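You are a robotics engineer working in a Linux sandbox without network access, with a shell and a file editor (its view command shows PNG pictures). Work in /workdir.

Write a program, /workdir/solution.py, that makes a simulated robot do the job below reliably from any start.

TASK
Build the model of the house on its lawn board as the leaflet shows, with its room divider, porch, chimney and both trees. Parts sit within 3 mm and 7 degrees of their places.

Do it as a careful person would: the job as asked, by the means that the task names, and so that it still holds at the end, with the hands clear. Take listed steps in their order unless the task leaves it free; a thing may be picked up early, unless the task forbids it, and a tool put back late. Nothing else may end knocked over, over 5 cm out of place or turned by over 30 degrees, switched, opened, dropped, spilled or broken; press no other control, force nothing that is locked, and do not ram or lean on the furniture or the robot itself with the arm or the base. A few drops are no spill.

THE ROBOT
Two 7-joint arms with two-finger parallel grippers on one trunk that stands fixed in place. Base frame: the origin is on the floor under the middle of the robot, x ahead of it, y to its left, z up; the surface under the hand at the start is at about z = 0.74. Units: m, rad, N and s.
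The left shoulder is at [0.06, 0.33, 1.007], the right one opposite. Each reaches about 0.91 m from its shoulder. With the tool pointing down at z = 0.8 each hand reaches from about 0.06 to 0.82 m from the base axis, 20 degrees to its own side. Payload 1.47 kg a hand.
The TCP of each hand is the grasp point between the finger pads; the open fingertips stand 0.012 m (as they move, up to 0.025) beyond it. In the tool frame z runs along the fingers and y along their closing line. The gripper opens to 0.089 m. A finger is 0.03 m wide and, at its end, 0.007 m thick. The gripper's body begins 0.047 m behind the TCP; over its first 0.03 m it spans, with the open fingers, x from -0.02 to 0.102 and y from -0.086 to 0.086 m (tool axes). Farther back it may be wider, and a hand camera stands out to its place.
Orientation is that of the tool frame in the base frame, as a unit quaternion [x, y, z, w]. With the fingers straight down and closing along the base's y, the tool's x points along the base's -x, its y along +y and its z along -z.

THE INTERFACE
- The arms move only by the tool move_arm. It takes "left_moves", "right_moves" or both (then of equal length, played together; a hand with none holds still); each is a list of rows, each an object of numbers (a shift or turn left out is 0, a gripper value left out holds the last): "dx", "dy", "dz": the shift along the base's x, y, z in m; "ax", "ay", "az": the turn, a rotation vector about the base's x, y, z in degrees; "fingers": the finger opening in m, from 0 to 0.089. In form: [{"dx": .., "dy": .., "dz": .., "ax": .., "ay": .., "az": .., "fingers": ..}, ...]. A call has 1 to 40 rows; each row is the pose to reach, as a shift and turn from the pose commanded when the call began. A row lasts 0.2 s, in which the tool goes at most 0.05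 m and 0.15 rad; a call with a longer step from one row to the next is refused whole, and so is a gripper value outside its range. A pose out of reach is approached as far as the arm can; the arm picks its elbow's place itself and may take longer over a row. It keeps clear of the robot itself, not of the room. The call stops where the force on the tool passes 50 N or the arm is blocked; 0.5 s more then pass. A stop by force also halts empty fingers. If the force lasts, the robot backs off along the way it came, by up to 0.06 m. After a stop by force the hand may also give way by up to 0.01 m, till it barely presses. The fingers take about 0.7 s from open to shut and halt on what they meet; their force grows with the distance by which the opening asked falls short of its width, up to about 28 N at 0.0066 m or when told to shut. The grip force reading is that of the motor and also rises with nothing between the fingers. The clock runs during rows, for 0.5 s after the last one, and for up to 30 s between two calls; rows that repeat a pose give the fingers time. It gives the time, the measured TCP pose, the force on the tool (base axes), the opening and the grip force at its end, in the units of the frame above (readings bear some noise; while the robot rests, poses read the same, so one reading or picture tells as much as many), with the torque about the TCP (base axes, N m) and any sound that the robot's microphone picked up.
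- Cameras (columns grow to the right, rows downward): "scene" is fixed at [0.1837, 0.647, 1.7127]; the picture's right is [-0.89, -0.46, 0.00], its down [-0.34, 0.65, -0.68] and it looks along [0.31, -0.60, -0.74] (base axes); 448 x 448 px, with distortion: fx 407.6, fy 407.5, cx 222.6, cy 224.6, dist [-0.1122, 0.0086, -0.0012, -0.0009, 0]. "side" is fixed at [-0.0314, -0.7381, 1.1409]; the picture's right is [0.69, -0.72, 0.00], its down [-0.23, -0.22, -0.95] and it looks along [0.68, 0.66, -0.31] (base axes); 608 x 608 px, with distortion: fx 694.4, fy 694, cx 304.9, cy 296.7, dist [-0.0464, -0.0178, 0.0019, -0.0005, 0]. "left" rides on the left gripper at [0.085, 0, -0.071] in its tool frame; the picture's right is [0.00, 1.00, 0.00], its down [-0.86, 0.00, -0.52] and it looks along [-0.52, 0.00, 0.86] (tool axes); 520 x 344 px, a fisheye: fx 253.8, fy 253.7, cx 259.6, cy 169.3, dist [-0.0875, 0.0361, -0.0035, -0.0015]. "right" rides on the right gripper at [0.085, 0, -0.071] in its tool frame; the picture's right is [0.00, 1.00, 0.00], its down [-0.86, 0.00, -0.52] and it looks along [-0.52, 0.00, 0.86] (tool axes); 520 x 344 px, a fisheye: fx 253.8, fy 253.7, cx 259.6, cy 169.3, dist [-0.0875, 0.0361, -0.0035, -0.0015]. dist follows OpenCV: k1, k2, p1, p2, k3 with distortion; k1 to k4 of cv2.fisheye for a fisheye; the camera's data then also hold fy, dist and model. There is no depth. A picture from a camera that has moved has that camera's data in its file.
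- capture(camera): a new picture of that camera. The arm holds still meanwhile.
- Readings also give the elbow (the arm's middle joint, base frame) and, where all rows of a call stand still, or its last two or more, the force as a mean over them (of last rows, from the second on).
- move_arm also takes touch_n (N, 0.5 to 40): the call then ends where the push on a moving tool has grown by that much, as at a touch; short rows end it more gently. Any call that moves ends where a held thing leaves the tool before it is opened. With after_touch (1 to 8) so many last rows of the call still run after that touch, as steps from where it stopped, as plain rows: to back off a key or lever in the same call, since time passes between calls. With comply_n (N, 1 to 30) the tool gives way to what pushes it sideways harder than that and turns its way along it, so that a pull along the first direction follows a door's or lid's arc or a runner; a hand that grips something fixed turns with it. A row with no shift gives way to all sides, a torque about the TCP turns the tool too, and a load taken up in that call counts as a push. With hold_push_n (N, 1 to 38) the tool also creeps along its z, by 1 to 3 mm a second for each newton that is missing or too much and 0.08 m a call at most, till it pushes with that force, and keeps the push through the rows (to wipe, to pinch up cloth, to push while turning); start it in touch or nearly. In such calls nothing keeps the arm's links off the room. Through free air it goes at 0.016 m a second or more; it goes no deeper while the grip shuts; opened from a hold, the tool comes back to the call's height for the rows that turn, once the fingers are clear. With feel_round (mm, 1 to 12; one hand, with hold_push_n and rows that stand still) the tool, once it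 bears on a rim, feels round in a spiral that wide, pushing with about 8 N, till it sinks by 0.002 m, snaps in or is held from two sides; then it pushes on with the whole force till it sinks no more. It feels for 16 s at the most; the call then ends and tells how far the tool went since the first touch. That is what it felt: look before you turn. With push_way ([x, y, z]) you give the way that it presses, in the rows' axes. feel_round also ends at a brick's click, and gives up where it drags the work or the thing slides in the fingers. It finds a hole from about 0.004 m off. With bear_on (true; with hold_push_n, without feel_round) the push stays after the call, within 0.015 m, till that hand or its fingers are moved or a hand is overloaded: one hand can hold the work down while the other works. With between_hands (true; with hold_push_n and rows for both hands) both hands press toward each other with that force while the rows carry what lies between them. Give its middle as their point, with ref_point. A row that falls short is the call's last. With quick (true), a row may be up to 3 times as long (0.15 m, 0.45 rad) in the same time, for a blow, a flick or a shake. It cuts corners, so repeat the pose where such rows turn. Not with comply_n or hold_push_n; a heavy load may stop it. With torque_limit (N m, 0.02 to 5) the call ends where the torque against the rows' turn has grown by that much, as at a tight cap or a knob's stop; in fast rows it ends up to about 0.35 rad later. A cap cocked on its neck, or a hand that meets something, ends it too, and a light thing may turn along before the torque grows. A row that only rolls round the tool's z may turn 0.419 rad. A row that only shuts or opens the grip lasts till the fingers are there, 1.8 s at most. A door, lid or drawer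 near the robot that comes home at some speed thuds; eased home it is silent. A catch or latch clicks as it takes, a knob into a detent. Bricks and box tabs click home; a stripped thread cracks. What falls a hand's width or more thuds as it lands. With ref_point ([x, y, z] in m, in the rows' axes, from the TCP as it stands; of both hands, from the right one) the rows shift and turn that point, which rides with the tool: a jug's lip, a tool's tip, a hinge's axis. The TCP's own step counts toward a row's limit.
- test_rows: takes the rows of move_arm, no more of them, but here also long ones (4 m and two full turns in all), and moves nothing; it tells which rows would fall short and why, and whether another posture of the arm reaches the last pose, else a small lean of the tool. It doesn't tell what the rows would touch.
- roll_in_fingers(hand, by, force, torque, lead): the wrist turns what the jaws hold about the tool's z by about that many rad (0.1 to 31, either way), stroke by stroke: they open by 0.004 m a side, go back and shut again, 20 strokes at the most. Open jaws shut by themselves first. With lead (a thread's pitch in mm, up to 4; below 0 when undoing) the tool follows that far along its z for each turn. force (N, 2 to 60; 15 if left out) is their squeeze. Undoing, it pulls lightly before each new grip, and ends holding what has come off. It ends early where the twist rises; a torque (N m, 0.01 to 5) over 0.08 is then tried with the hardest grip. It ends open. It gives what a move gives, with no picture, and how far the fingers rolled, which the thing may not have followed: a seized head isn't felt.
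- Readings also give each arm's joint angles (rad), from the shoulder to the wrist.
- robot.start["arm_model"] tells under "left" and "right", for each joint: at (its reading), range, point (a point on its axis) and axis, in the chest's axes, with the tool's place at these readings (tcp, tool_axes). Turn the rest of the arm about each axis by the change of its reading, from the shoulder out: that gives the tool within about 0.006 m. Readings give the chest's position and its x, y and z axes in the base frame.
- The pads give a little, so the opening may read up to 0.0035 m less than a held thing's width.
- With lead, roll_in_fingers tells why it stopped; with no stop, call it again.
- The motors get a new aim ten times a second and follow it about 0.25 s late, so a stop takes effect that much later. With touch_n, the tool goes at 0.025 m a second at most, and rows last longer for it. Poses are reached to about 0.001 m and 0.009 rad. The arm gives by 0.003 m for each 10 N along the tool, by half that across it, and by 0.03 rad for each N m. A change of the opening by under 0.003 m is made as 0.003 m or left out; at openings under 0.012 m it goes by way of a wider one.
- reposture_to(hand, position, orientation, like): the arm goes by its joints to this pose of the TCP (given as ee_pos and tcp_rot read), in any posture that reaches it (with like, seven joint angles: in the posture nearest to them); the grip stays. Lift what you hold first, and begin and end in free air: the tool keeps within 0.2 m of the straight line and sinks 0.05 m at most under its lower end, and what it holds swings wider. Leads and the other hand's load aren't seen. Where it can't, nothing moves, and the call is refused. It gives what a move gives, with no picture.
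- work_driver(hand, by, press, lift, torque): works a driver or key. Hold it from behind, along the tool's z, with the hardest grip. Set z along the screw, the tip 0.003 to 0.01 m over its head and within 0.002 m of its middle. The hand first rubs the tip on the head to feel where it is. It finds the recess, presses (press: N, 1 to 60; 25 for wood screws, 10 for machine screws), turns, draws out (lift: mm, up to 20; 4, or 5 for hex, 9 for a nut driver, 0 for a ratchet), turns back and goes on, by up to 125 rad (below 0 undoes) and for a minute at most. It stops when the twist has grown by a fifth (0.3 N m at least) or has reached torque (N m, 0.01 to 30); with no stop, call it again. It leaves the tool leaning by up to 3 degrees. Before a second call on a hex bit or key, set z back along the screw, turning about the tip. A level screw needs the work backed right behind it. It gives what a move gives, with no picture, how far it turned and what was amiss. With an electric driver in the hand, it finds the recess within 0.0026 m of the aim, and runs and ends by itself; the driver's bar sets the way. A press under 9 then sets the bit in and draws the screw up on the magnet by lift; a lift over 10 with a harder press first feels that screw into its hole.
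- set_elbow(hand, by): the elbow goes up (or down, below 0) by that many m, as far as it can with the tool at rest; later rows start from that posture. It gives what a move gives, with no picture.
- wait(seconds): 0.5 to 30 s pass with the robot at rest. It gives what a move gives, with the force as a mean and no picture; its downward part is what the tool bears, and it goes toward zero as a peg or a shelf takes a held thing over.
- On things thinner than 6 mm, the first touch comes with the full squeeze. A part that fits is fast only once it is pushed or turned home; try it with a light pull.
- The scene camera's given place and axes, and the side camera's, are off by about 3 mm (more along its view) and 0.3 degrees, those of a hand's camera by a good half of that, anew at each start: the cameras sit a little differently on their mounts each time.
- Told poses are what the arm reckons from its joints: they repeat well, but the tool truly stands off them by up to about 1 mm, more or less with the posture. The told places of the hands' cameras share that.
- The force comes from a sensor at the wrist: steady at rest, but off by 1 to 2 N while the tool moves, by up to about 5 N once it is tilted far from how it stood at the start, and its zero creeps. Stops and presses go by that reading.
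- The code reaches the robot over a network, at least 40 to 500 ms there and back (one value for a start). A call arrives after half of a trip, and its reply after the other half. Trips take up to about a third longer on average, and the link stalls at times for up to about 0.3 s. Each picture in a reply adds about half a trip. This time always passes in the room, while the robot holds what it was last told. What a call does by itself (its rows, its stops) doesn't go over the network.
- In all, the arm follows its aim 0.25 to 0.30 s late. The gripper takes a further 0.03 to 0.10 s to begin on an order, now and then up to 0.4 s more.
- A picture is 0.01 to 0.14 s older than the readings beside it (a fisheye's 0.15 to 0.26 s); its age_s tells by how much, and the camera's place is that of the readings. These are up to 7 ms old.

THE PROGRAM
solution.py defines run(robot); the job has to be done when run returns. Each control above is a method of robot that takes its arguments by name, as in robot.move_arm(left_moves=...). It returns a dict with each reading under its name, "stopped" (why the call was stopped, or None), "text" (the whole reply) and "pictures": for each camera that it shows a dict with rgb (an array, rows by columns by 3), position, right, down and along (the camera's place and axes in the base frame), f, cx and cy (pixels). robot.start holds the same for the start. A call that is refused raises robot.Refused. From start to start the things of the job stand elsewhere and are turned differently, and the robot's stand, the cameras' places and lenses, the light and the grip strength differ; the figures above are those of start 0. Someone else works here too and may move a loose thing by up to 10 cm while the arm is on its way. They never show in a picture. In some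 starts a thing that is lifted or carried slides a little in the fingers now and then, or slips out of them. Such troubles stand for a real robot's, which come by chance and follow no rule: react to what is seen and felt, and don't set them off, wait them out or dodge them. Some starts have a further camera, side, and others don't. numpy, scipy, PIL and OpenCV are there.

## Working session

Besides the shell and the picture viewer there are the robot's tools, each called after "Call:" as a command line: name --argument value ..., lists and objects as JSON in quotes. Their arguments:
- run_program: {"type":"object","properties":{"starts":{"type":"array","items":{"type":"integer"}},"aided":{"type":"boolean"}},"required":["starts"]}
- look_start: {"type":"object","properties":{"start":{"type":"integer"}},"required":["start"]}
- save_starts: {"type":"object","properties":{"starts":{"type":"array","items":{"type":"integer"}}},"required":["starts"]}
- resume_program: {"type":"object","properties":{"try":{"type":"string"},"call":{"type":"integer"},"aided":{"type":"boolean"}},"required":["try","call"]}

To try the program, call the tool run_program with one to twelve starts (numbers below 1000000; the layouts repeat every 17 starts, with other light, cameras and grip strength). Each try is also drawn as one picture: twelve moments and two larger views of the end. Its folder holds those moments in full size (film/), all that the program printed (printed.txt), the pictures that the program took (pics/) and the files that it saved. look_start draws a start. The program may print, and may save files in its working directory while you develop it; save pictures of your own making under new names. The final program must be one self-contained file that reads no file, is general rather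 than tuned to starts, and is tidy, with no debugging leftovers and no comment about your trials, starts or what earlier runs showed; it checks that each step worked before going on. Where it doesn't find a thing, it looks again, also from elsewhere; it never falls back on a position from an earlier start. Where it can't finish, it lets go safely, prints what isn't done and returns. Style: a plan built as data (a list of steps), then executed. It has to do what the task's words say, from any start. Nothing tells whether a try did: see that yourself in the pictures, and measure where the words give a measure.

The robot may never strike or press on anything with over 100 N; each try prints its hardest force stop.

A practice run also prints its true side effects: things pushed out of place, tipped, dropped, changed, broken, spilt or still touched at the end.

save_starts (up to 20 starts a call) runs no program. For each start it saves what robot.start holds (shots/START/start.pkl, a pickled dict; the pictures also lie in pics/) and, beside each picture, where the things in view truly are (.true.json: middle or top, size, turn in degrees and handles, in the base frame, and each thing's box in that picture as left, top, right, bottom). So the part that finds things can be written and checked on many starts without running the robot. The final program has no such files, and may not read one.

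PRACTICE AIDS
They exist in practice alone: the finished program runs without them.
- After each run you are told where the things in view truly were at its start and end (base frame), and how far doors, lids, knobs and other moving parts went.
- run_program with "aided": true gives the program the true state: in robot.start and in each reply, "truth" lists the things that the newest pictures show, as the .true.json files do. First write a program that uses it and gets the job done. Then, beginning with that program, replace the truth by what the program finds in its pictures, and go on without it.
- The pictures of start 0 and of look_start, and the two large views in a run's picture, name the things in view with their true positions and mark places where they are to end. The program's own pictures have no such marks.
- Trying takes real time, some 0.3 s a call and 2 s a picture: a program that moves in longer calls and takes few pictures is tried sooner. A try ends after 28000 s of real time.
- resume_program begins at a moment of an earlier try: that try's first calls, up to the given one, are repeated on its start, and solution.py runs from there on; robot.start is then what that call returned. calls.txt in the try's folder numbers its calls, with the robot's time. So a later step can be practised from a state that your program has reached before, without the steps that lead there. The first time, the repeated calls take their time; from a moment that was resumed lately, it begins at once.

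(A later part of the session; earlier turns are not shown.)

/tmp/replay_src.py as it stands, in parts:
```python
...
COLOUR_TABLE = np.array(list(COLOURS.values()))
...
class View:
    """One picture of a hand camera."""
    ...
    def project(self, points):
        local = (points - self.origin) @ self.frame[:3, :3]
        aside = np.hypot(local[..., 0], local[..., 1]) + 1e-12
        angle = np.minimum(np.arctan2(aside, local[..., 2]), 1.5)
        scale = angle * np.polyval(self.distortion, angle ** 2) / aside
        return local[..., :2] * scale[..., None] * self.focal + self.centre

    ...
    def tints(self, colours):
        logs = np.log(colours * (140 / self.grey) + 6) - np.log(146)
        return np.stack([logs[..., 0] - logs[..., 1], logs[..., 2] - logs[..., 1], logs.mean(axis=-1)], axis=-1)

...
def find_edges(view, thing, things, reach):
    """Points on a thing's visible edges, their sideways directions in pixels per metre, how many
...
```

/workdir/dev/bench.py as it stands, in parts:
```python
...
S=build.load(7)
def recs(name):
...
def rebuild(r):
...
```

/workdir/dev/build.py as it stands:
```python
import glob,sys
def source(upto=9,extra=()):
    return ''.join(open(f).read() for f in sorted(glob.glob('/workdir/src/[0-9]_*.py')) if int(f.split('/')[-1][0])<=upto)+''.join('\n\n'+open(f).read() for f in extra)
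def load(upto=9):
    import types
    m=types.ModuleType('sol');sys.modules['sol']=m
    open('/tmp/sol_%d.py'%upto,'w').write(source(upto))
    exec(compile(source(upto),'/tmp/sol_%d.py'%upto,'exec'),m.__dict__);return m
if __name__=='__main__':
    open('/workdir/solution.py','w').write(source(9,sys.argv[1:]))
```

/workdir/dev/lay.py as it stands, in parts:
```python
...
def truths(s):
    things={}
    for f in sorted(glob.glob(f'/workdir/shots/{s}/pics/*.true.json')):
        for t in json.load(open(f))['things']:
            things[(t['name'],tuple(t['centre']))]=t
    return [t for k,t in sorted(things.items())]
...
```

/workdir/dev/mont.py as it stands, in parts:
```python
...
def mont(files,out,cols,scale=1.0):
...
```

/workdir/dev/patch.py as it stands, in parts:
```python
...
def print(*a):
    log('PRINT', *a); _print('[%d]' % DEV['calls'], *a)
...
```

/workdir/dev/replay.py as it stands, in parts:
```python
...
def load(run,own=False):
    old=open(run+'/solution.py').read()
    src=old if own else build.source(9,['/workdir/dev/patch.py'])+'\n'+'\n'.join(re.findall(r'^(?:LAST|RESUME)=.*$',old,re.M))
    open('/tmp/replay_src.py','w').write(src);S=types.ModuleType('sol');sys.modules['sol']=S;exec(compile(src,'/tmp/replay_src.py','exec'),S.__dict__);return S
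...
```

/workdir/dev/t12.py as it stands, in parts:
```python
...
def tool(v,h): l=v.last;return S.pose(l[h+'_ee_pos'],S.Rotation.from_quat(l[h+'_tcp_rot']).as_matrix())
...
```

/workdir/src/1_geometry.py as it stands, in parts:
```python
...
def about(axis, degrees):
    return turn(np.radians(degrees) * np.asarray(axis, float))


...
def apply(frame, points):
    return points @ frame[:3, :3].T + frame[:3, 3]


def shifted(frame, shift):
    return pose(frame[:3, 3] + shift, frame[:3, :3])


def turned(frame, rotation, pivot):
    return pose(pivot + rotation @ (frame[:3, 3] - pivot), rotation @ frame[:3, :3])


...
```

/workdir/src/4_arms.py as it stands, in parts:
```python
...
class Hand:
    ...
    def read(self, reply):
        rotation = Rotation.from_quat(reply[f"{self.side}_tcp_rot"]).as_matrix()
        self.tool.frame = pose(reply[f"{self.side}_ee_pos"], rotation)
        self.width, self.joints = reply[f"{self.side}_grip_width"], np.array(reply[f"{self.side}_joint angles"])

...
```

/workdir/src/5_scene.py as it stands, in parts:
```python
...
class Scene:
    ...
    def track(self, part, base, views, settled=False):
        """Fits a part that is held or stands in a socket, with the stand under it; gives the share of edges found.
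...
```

```bash
cd /workdir/dev; cat lay.py; ls ../shots | head -30; python3 - <<'E'
from lay import truths
for s in (4,7,15,14):
    print(s,[(t['name'],[round(x,3) for x in t['centre']],t['yaw']) for t in truths(s) if t['name'] in ('lawn board','room divider','model fir','model maple','porch canopy','model roof','small parts holder')])
E
```

```text
import json,glob,pickle,numpy as np
def truths(s):
    things={}
    for f in sorted(glob.glob(f'/workdir/shots/{s}/pics/*.true.json')):
        for t in json.load(open(f))['things']:
            things[(t['name'],tuple(t['centre']))]=t
    return [t for k,t in sorted(things.items())]
if __name__=='__main__':
  for s in range(17):
    T=truths(s);o=[]
    for n,k in (('lawn board','B'),('room divider','div'),('gable wall','gab'),('small parts holder','H'),('model roof','R'),('porch canopy','C'),('model fir','F'),('model maple','M')):
        c=[t for t in T if t['name']==n]
        if c:
            t=c[-1];o.append('%s %d,%d,%d'%(k,t['centre'][0]*1000,t['centre'][1]*1000,t['yaw'])+('/z%d'%(t['centre'][2]*1000) if k in 'FM' else ''))
    print(s,' | '.join(o))
0
1
10
11
12
13
14
15
16
2
3
4
5
6
7
8
9
4 [('lawn board', [0.68, 0.0, 0.75], -90.0), ('model fir', [0.556, 0.039, 0.755], 8.0), ('model maple', [0.468, -0.327, 0.772], 37.0), ('model roof', [0.73, -0.299, 0.771], -93.0), ('porch canopy', [0.517, 0.139, 0.745], 68.0), ('room divider', [0.688, 0.281, 0.784], -86.0), ('small parts holder', [0.56, -0.27, 0.749], -90.0)]
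7 [('lawn board', [0.63, 0.05, 0.75], -90.0), ('model fir', [0.474, -0.351, 0.758], -169.0), ('model maple', [0.781, -0.104, 0.772], -101.0), ('model roof', [0.676, -0.307, 0.771], -70.0), ('porch canopy', [0.472, 0.071, 0.745], 103.0), ('room divider', [0.582, 0.362, 0.784], -104.0), ('small parts holder', [0.508, -0.231, 0.749], -91.0)]
15 [('lawn board', [0.73, 0.0, 0.75], -90.0), ('model fir', [0.57, 0.044, 0.755], -15.0), ('model maple', [0.535, -0.077, 0.772], -176.0), ('model roof', [0.763, -0.301, 0.771], -91.0), ('porch canopy', [0.569, -0.069, 0.745], -78.0), ('room divider', [0.602, 0.258, 0.784], -69.0), ('small parts holder', [0.622, -0.325, 0.749], -95.0)]
14 [('lawn board', [0.73, 0.05, 0.75], -90.0), ('model fir', [0.555, -0.351, 0.755], -86.0), ('model maple', [0.622, -0.208, 0.782], -84.0), ('model roof', [0.779, -0.299, 0.771], -101.0), ('porch canopy', [0.552, 0.033, 0.745], -49.0), ('room divider', [0.593, 0.361, 0.784], -91.0), ('small parts holder', [0.595, -0.21, 0.749], -84.0)]
```

```bash
cd /workdir/dev; cat mont.py; ls ../shots/15 ../shots/15/pics; python3 - <<'E'
import cv2,glob
from mont import mont
ims=[]
for s in (4,7,14,15):
    im=cv2.imread(f'/workdir/shots/{s}/pics/000_scene.png');ims.append(cv2.resize(im,None,fx=1.3,fy=1.3))
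mont(ims,'/workdir/view/a.png',2)
E
```

```text
import cv2,numpy as np,sys
def mont(files,out,cols,scale=1.0):
    ims=[cv2.imread(f) if isinstance(f,str) else f for f in files]
    ims=[cv2.resize(i,None,fx=scale,fy=scale,interpolation=cv2.INTER_CUBIC if scale>1 else cv2.INTER_AREA) for i in ims if i is not None]
    h=max(i.shape[0] for i in ims);w=max(i.shape[1] for i in ims)
    rows=(len(ims)+cols-1)//cols
    M=np.zeros((rows*h,cols*w,3),np.uint8)
    for k,i in enumerate(ims):
        M[k//cols*h:k//cols*h+i.shape[0],k%cols*w:k%cols*w+i.shape[1]]=i
    cv2.imwrite(out,M)
if __name__=='__main__':
    mont(sys.argv[4:],sys.argv[1],int(sys.argv[2]),float(sys.argv[3]))
../shots/15:
pics
start.pkl

../shots/15/pics:
000_left.json
000_left.png
000_left.true.json
000_right.json
000_right.png
000_right.true.json
000_scene.json
000_scene.png
000_scene.true.json
000_side.json
000_side.png
000_side.true.json
```

View /workdir/view/a.png

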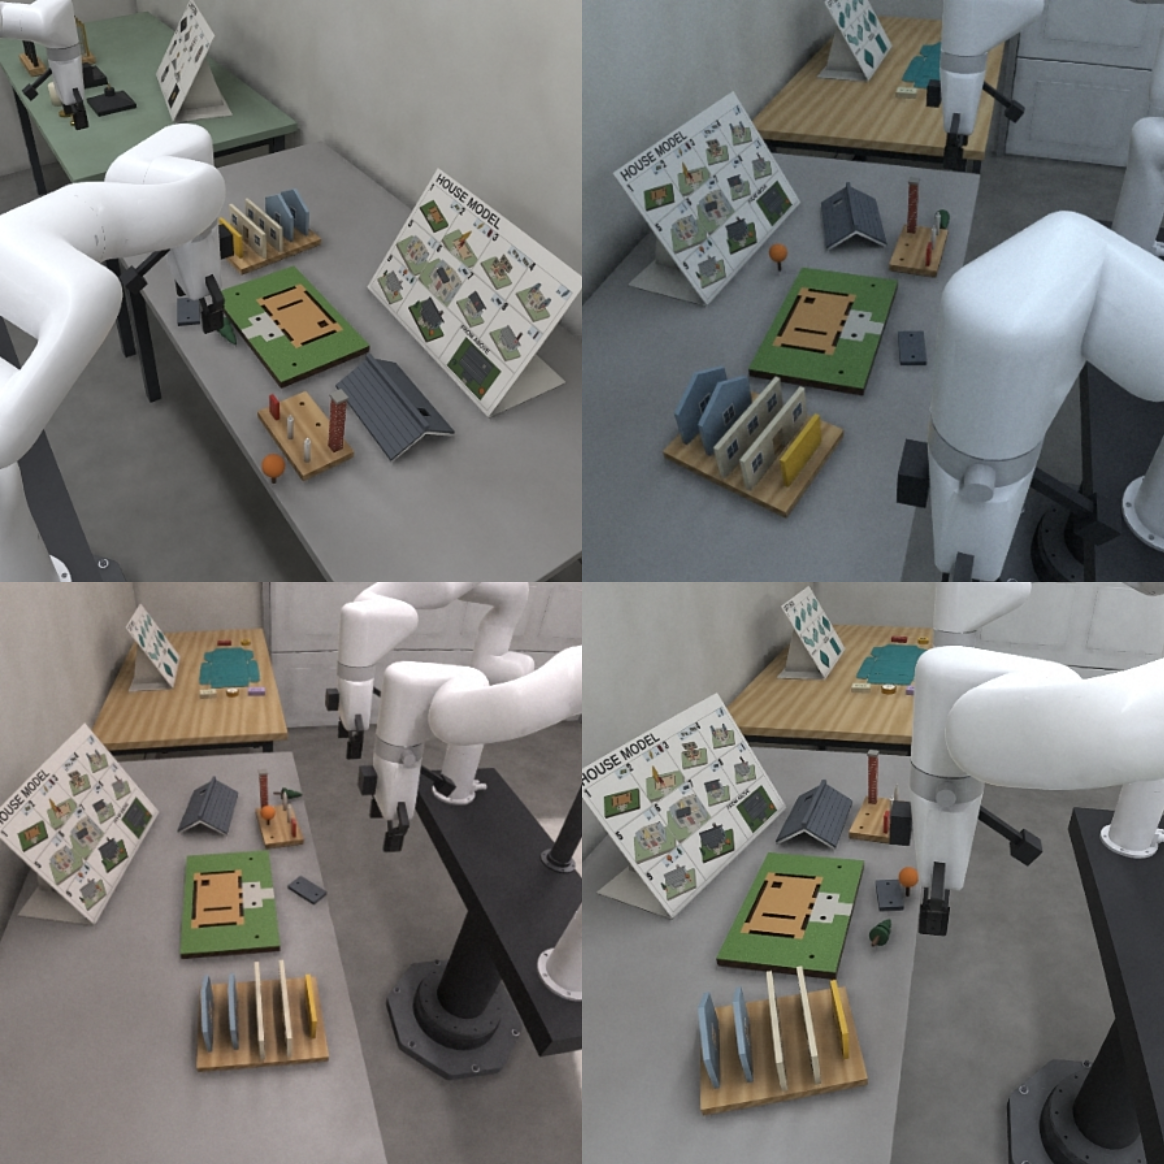

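```bash
cd /workdir/dev; cat slides.py | head -20; python3 slides.py 12 2>&1 | cut -c1-260 | head -30; cat b2.py
```

```text
import sys,glob,re,numpy as np
for d in sorted(glob.glob('/workdir/runs/%03d_start*'%int(sys.argv[1]))):
    out=[];first=True
    for l in open(d+'/log.txt'):
        if ' TAKE ' in l: first=True;prev=np.zeros(3);touched=False
        if 'as much as' in l: touched=True
        m=re.search(r'^ *(\d+) +\d+ +inhand (.*) true \[(.*?)\] est \[(.*?)\] \[(.*?)\] tilt (\S+) (\d+)',l)
        if m and not touched:
            t,e,r=(np.array(list(map(float,m[k].split()))) for k in (3,4,5))
            if np.linalg.norm(t-prev)>(3.3 if first else 2) or abs(r[1])>2.5 or abs(float(m[6])-float(m[7]))>2.5: out.append('%s %s%s true%s est%s r%.0f t%s/%s'%(m[1],m[2][:6],'*' if first else '',t,e,r[1],m[6],m[7]))
            prev=t;first=False
    print(d.split('_')[-1],' | '.join(out)[:420])
start1 
start10 71 door* true[ 4.6  0.3 -1.5] est[0.5 0.1 0.7] r1 t1/0 | 268 column* true[ 3.  -1.4  0.2] est[ 0.4 -0.   0.4] r0 t1/1 | 302 column* true[ 3.3 -2.3 -0.2] est[ 1.1 -0.1  0.1] r0 t1/1 | 378 roof* true[ 3.9 -0.4  1. ] est[ 0.1 -0.   0.4] r0 t0/0 | 414 chim
start11 
start12 481 maple true[-1.1 -0.8  0.7] est[-0.9 -0.1 -0.2] r1 t3/0
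start14 
start2 128 doorwa* true[ 1.6 -0.4  7.1] est[-0.5 -0.2  6. ] r0 t0/1 | 212 gable* true[-1.2 -1.3  7.7] est[-1.9 -0.1  5.4] r-0 t0/0
start3 49 divide* true[ 3.2 -0.2  1.4] est[ 1.  -0.1  0.7] r0 t0/0 | 115 doorwa* true[3.6 0.  1.7] est[1.2 0.3 0.4] r-0 t0/0 | 248 gable* true[ 3.  -0.4  1.6] est[0.5 0.2 0.1] r-0 t0/0 | 333 column* true[ 2.1 -0.4  2.9] est[ 0.8 -0.2  0.6] r0 t0/0 | 365 maple*
start4 
start5 162 window* true[-4.5 -0.   4.4] est[-3.   0.1  3.7] r-4 t4/1 | 169 window true[-4.5 -0.6  4.4] est[-3.2  0.1  3.9] r-4 t0/3 | 173 window true[-4.1  0.1  3.8] est[-3.4  0.1  3.9] r-4 t0/3 | 262 gable* true[ 3.2 -0.8  0.2] est[ 0.5 -0.1 -0.3] r0 t1/1 | 3
start6 70 door* true[ 4.7  0.2 -0.1] est[ 0. -0.  0.] r-0 t0/1 | 336 column* true[3.1 3.3 1.4] est[ 0.7 -0.1  0.4] r0 t0/1
start7 
start9 
from bench import *
import time
for name in sys.argv[2].split(','):
    n=0
    for r in recs('011_start'+name):
        if r['tool'] is None: n=0;continue
        n+=1
        if r['name'] not in sys.argv[1].split(',') or n>3 or (r['name']=='column' and n>2): continue
        out=[];ref=None
        for j in [(0,0,0),(3,0,0),(0,4,0),(0,0,5),(0,0,-5),(-3,6,8),(0,0,-12)] if n<3 else [(0,0,0)]:
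            sc,part,base,views=rebuild(r)
            part.local=S.turned(S.shifted(r['grasp'],np.array([j[0],0,-j[1]])*1e-3),S.about(S.Y,j[2]),S.Z*.012)
            t=time.time();a=sc.track(part,base,views,n>1)
            if ref is None:
                ref=part.local;tr=[x[0] for x in sc.trials];out.append('%.2f %.2f %.2f foot%s %.1fs'%(tr[0],tr[1],max(tr[2:]+[0]),(ref-r['grasp'])[:3,3]*1e3,time.time()-t))
            else: out.append('%.1f'%(np.linalg.norm((part.local-ref)[:3,3])*1e3))
        print(name,r['call'],part.name,*out,flush=True)
```

```bash
cd /workdir/dev; cat > x.py <<'E'
from bench import *
from mont import mont
ims=[]
for run in ('012_start2','012_start9','012_start12'):
    seen=set();last=None
    for r in recs(run):
        if r['tool'] is not None and r['name'] in ('column','door','maple','chimney') and r['name'] not in seen and len(r['views'])==2:
            seen.add(r['name']);sc,part,base,views=rebuild(r)
            for v in views:
                a=v.project(S.apply(part.frame,part.shape.hull));c=((a.min(0)+a.max(0))/2).astype(int);h=70
                im=np.clip(255*(v.image[...,::-1]/255)**.7,0,255).astype(np.uint8);im=cv2.copyMakeBorder(im,h,h,h,h,0)[max(c[1],0):c[1]+2*h,max(c[0],0):c[0]+2*h]
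                ims.append(cv2.resize(im,(210,210),interpolation=cv2.INTER_CUBIC)[::-1,::-1].copy())
mont(ims,'/workdir/view/a.png',8)
E
python3 x.py
```

```text
(no output)
```

View /workdir/view/a.png

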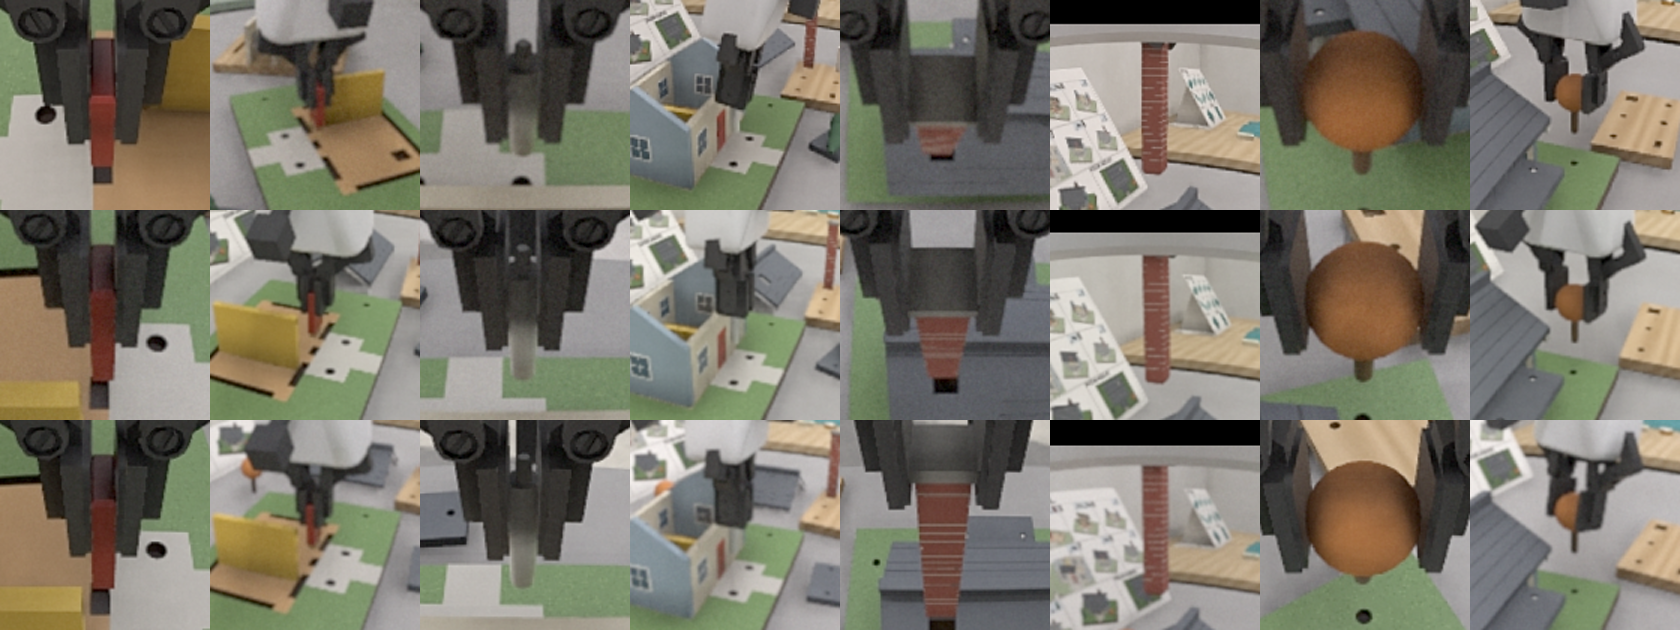

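```bash
cd /workdir/dev; cat > g1.py <<'E'
# score grids for slides of held parts
from bench import *
import time
DZ=np.arange(-10,10.1,1);TH=np.arange(-8,8.1,2)
def shady(self,colours,kinds):
    table=S.COLOUR_TABLE[kinds];t=self.tints(colours)
    dark=np.minimum(t[...,2]-table[...,2],0)
    keep=(1-6/146/np.exp(t[...,2]))/(1-6/146/np.exp(table[...,2]))
    keep=np.clip(keep,0,1)
    noise=0.012/np.exp(t[...,2])
    m=np.sum((t[...,:2]-table[...,:2]*keep[...,None])**2/(table[...,3:5]**2+noise[...,None]**2+(0.15*dark[...,None]*table[...,:2])**2),axis=-1)
    b=t[...,2]-table[...,2]
    m=m+(np.where(b<0,b/2.5,b)/table[...,5])**2
    return np.where(kinds==S.UNKNOWN,.5,1/(1+(m/9)**2))
plain=S.View.likeness
def grid(sc,part,views):
    ref=part.frame;tool=part.base.frame;piv=S.apply(tool,.012*S.Z);out=np.zeros((len(DZ),len(TH),len(views),2,4));kn=sc.known
    for i,dz in enumerate(DZ):
        for j,th in enumerate(TH):
            if abs(th)>4 and i%2: out[i,j]=np.nan;continue
            part.frame=S.shifted(S.turned(ref,S.about(tool[:3,1],th),piv),-dz*1e-3*S.Z)
            for k,v in enumerate(views):
                for m,f in enumerate((plain,shady)):
                    S.View.likeness=f
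                    P,W,o,w,d=S.find_edges(v,part,kn,2)
                    g=np.exp(-o**2/2)
                    out[i,j,k,m]=d.sum(),(w*g)[d].sum(),((w>.15)*(abs(o)<1.3))[d].sum(),(np.minimum(w,.35)*g)[d].sum()
    part.frame=ref;S.View.likeness=plain;return out
if __name__=='__main__':
  res=[]
  for run in sys.argv[2:]:
    n=0
    for r in recs(run):
        if r['tool'] is None: n=0;continue
        n+=1
        if n!=1 or r['name'] not in ('column','door','maple','chimney','fir','canopy'): continue
        sc,part,base,views=rebuild(r);sc.track(part,base,views);t=time.time()
        res.append(dict(run=run,call=r['call'],name=r['name'],g=grid(sc,part,views)));print(run,r['call'],r['name'],'%.1f'%(time.time()-t),flush=True)
    pickle.dump(res,open('/workdir/data/grid%s.pkl'%sys.argv[1],'wb'))
E
export OMP_NUM_THREADS=1 OPENBLAS_NUM_THREADS=1; (timeout 560 python3 g1.py a 012_start2 012_start9 012_start12 012_start1 > /tmp/a.txt 2>&1 & timeout 560 python3 g1.py b 012_start3 012_start5 012_start10 011_start0 >/tmp/b.txt 2>&1; wait); tail -n 3 /tmp/a.txt /tmp/b.txt
```

```text
==> /tmp/a.txt <==
012_start1 387 column 2.0
012_start1 436 fir 2.4
012_start1 866 chimney 1.8

==> /tmp/b.txt <==
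011_start0 443 chimney 2.1
011_start0 507 maple 2.0
011_start0 575 fir 3.4
```

```bash
cd /workdir/dev; cat > g2.py <<'E'
import pickle,numpy as np,collections,sys
R=[r for k in 'ab' for r in pickle.load(open('/workdir/data/grid%s.pkl'%k,'rb'))]
DZ=np.arange(-10,10.1,1);TH=np.arange(-8,8.1,2)
np.set_printoptions(precision=1,suppress=True,linewidth=220)
for m in (0,1):
  for stat,c in ((1,.1),(1,.2),(1,.3),(2,.3),(2,.5),(3,.12),(3,.2)):
    o=collections.defaultdict(list)
    for r in R:
        g=r['g'][:,:,:,m];s=np.nan_to_num((g[...,stat]-c*g[...,0]).sum(2),nan=-99)
        i,j=np.unravel_index(s.argmax(),s.shape);far=(abs(DZ[:,None])>=3)|(abs(TH)>=4)
        near=s[9:12,3:6].max();o[r['name']].append(((near-s[far].max())/{1:.5,2:1,3:.35}[stat],(near-s[abs(DZ)>=3,4].max())/{1:.5,2:1,3:.35}[stat]))
    print(m,stat,c,' | '.join('%s %.0f,%.0f/%.0f,%.0f'%(k,*np.min(v,0),*np.median(v,0)) for k,v in o.items()))
E
python3 g2.py
```

```text
0 1 0.1 door -2,6/3,12 | column -11,-1/2,4 | fir 14,76/49,110 | chimney -12,-12/16,16 | maple 2,68/9,91 | canopy 41,130/58,147
0 1 0.2 door -2,6/4,11 | column -5,-1/2,4 | fir 14,76/47,112 | chimney -11,-11/16,16 | maple 5,68/11,91 | canopy 42,130/57,145
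0 1 0.3 door -3,6/4,10 | column -3,-2/2,4 | fir 13,77/43,113 | chimney -10,-10/17,17 | maple 3,68/11,91 | canopy 42,130/57,142
0 2 0.3 door -2,6/4,10 | column -4,1/2,10 | fir 5,52/31,108 | chimney -34,-34/17,17 | maple 1,74/9,88 | canopy 31,126/46,168
0 2 0.5 door -2,6/5,10 | column -4,2/4,10 | fir 8,51/28,105 | chimney -32,-32/18,18 | maple 4,74/8,88 | canopy 32,126/46,166
0 3 0.12 door -3,4/5,11 | column -5,-1/4,7 | fir 14,48/34,90 | chimney -14,-14/16,16 | maple 4,71/9,80 | canopy 39,110/55,128
0 3 0.2 door -3,4/6,10 | column -1,1/4,7 | fir 13,47/33,89 | chimney -12,-12/17,17 | maple 6,70/8,80 | canopy 39,108/54,127
1 1 0.1 door -5,6/5,14 | column -10,0/3,10 | fir 17,86/60,160 | chimney -26,-26/27,27 | maple 2,108/11,129 | canopy 57,193/86,214
1 1 0.2 door -5,5/6,14 | column -5,1/4,10 | fir 20,85/59,161 | chimney -24,-24/27,27 | maple 6,108/12,129 | canopy 58,193/87,211
1 1 0.3 door -5,5/7,13 | column 1,1/4,10 | fir 21,84/57,161 | chimney -23,-23/27,27 | maple 9,107/14,129 | canopy 58,193/87,209
1 2 0.3 door -2,8/4,11 | column -2,-0/3,9 | fir 3,43/32,96 | chimney -40,-40/13,13 | maple 1,80/9,102 | canopy 33,101/49,139
1 2 0.5 door -2,8/4,11 | column -2,1/4,10 | fir 6,42/30,96 | chimney -38,-38/13,13 | maple 4,80/10,102 | canopy 33,100/49,137
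1 3 0.12 door -5,2/5,12 | column -2,-1/4,9 | fir 16,44/36,97 | chimney -18,-18/15,15 | maple 3,73/10,91 | canopy 44,111/62,138
1 3 0.2 door -5,2/5,12 | column -0,1/5,8 | fir 18,43/35,97 | chimney -16,-16/16,16 | maple 6,73/9,90 | canopy 45,110/60,137
```

```bash
cd /workdir/dev; cat > g3.py <<'E'
exec(open('g2.py').read().split('for m in')[0])
for r in R:
    if r['name'] in ('column','chimney','door'):
        g=r['g'][:,:,:,1];s=(g[...,1]-.3*g[...,0])/.5;s-=s[10,4]
        print(r['run'][4:],r['call'],r['name'][:4],*[' '.join('%d'%x for x in s[::2,4,k])+' /'+' '.join('%d'%x for x in s[10,::2,k])+'  ||' for k in range(s.shape[2])])
E
python3 g3.py | sort -k3,3 -s
```

```text
start2 460 chim -21 -20 -21 -28 -20 0 -4 -10 -11 -13 -15 /-23 -19 0 -20 -30  || -19 -22 -20 -16 -8 0 -11 -16 -17 -20 -20 /-101 -86 0 -84 -99  ||
start9 528 chim -54 -50 -37 -38 -32 0 -24 -35 -38 -43 -49 /-49 -42 0 -21 -52  || -11 -12 -10 -9 -3 0 -4 -5 -6 -6 -4 /-92 -82 0 -76 -87  ||
start12 426 chim -37 -34 -29 -37 -30 0 -24 -21 -29 -40 -40 /-89 -42 0 -31 -72  || -9 -9 -7 -6 -4 0 0 -1 -1 -4 -6 /-89 -81 0 -73 -82  ||
start1 866 chim -36 -34 -29 -28 -21 0 -2 -6 -13 -22 -29 /-29 -18 0 -20 -35  || -11 -12 -12 -10 -5 0 -3 -6 -7 -9 -12 /-91 -81 0 -83 -88  ||
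start3 545 chim -58 -58 -38 -50 -42 0 -25 -31 -38 -43 -53 /-74 -49 0 -25 -64  || -8 -9 -7 -4 4 0 -3 -2 0 2 -3 /-91 -76 0 -73 -86  ||
start5 629 chim -13 -1 -1 -12 -10 0 7 23 13 4 1 /-21 -22 0 -20 -26  || -10 -8 -9 -7 -4 0 5 4 -9 -14 -8 /-82 -74 0 -85 -86  ||
start10 413 chim -61 -56 -43 -53 -46 0 -32 -37 -48 -52 -56 /-94 -55 0 -38 -86  || -16 -16 -14 -10 0 0 -4 -5 -6 -6 -8 /-102 -88 0 -87 -96  ||
start0 443 chim -61 -53 -46 -53 -45 0 -33 -31 -33 -39 -46 /-70 -41 0 -32 -61  || -13 -15 -14 -10 -2 0 -6 -6 -6 -6 -3 /-99 -90 0 -83 -96  ||
start2 289 colu -19 -22 -25 -22 -20 0 -14 -23 -23 -20 -20 /-18 -14 0 -6 -12  || -1 0 0 -1 0 0 0 1 2 2 0 /-7 -7 0 -11 -2  ||
start2 332 colu -12 -13 -12 -14 -13 0 -16 -20 -16 -11 -11 /-20 -14 0 -5 -14  || -13 -12 -11 -8 -3 0 -3 -7 -8 -8 -10 /-23 -10 0 -14 -11  ||
start9 357 colu 0 -4 -4 -9 -2 0 -9 -17 -18 -16 -16 /-11 -9 0 -6 -9  || -3 -2 -2 -1 0 0 0 -2 -3 -4 -4 /-7 -7 0 -13 -10  ||
start9 392 colu -10 -12 -14 -14 -8 0 -15 -19 -17 -16 -16 /-20 -13 0 -5 -14  || -13 -11 -9 -8 -4 0 -1 -5 -6 -6 -7 /-25 -13 0 -17 -14  ||
start12 294 colu -2 -1 -4 -4 -2 0 -6 -14 -15 -14 -16 /-7 -5 0 -6 -9  || 0 0 0 0 -1 0 0 -1 -3 -5 -4 /-6 -4 0 -6 -6  ||
start12 326 colu -7 -7 -9 -19 -14 0 -18 -20 -19 -18 -21 /-25 -16 0 -2 -15  || -4 -3 -2 -3 -3 0 0 -2 -3 -2 -3 /-14 -4 0 -8 -5  ||
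start1 354 colu -12 -14 -12 -10 -9 0 -12 -16 -19 -21 -20 /-22 -10 0 0 -5  || -9 -8 -6 -5 -3 0 -1 -3 -3 -4 -6 /-24 -14 0 -12 -16  ||
start1 387 colu -55 -53 -51 -44 -32 0 -25 -31 -37 -38 -35 /-39 -25 0 -10 -14  || -7 -6 -5 -6 -3 0 -2 -5 -7 -9 -9 /-17 -11 0 -13 -22  ||
start3 298 colu -7 -8 -9 -15 -6 0 -1 -8 -10 -9 -11 /-3 -4 0 -2 -7  || -6 -5 -5 -3 -2 0 0 -3 -1 -1 -2 /-11 -11 0 -14 -14  ||
start3 332 colu 4 1 2 -4 -6 0 -10 -13 -15 -10 -8 /-18 -11 0 -1 -10  || -7 -7 -8 -7 -4 0 0 -3 -4 -5 -7 /-18 -11 0 -8 -7  ||
start5 301 colu -17 -18 -17 -13 -9 0 -15 -19 -17 -16 -17 /-24 -16 0 -7 -11  || 0 1 0 0 -1 0 0 0 0 -3 -3 /-2 0 0 -5 2  ||
start5 332 colu -18 -22 -19 -16 -10 0 -15 -19 -17 -17 -14 /-23 -14 0 1 -12  || -10 -9 -9 -9 -5 0 -2 -7 -8 -8 -7 /-17 -4 0 -11 -12  ||
start10 267 colu -8 -10 -9 -10 -2 0 -7 -12 -16 -17 -19 /-12 -7 0 -5 -9  || 0 1 0 -2 -2 0 0 -3 -5 -5 -4 /-2 -1 0 -3 -6  ||
start10 301 colu 3 3 -3 -4 -8 0 -12 -14 -14 -12 -9 /-17 -12 0 0 -9  || -8 -6 -5 -5 -3 0 -1 -4 -5 -5 -5 /-19 -7 0 -10 -7  ||
start0 284 colu -16 -14 -15 -14 -8 0 -1 -9 -16 -20 -20 /-5 -4 0 -6 -12  || -1 -1 0 0 0 0 -1 -3 -4 -4 -4 /-3 -3 0 -6 -5  ||
start0 318 colu -19 -19 -18 -15 -12 0 -13 -12 -8 -5 -10 /-18 -14 0 -9 -22  || -6 -7 -7 -6 -2 0 -2 -4 -4 -5 -7 /-20 -14 0 -10 -8  ||
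start2 92 door -33 -33 -30 -22 -16 0 -11 -18 -18 -20 -23 /-15 -11 0 -11 -12  || -10 -8 -7 -4 0 0 -2 -6 -11 -12 -10 /-4 -1 0 0 -2  ||
start9 82 door -35 -30 -26 -27 -17 0 -11 -5 -13 -15 -18 /-18 -9 0 -8 -19  || -14 -12 -10 -7 -2 0 -1 -7 -13 -14 -12 /-2 -1 0 -2 -6  ||
start12 82 door -34 -30 -25 -18 -15 0 -9 -12 -15 -16 -15 /-20 -12 0 -7 -18  || -13 -12 -10 -6 -2 0 -1 -7 -12 -16 -14 /-7 -2 0 -2 -7  ||
start1 82 door -44 -39 -35 -27 -20 0 -13 -15 -17 -18 -17 /-19 -14 0 -8 -20  || -10 -9 -7 -4 1 0 -5 -8 -11 -12 -11 /-6 -2 0 0 0  ||
start3 81 door -39 -30 -28 -19 -14 0 -4 -7 -9 -8 -13 /-18 -14 0 -11 -11  || -10 -7 -6 -2 1 0 -2 -6 -9 -7 -7 /-5 -3 0 1 0  ||
start5 80 door -28 -24 -23 -18 -10 0 2 -6 -3 -2 -7 /-10 -9 0 -7 -8  || -16 -16 -13 -11 -6 0 0 -4 -8 -14 -15 /-4 -1 0 0 -3  ||
start10 70 door -38 -35 -31 -27 -23 0 -12 -13 -12 -13 -16 /-19 -12 0 -12 -17  || -14 -11 -12 -8 -3 0 -1 -5 -9 -12 -13 /-3 -1 0 -3 -8  ||
start0 82 door -29 -27 -24 -19 -14 0 -10 -11 -12 -13 -11 /-14 -8 0 -8 -18  || -13 -12 -11 -7 -1 0 -1 -4 -11 -12 -11 /-3 -1 0 -3 -8  ||
```

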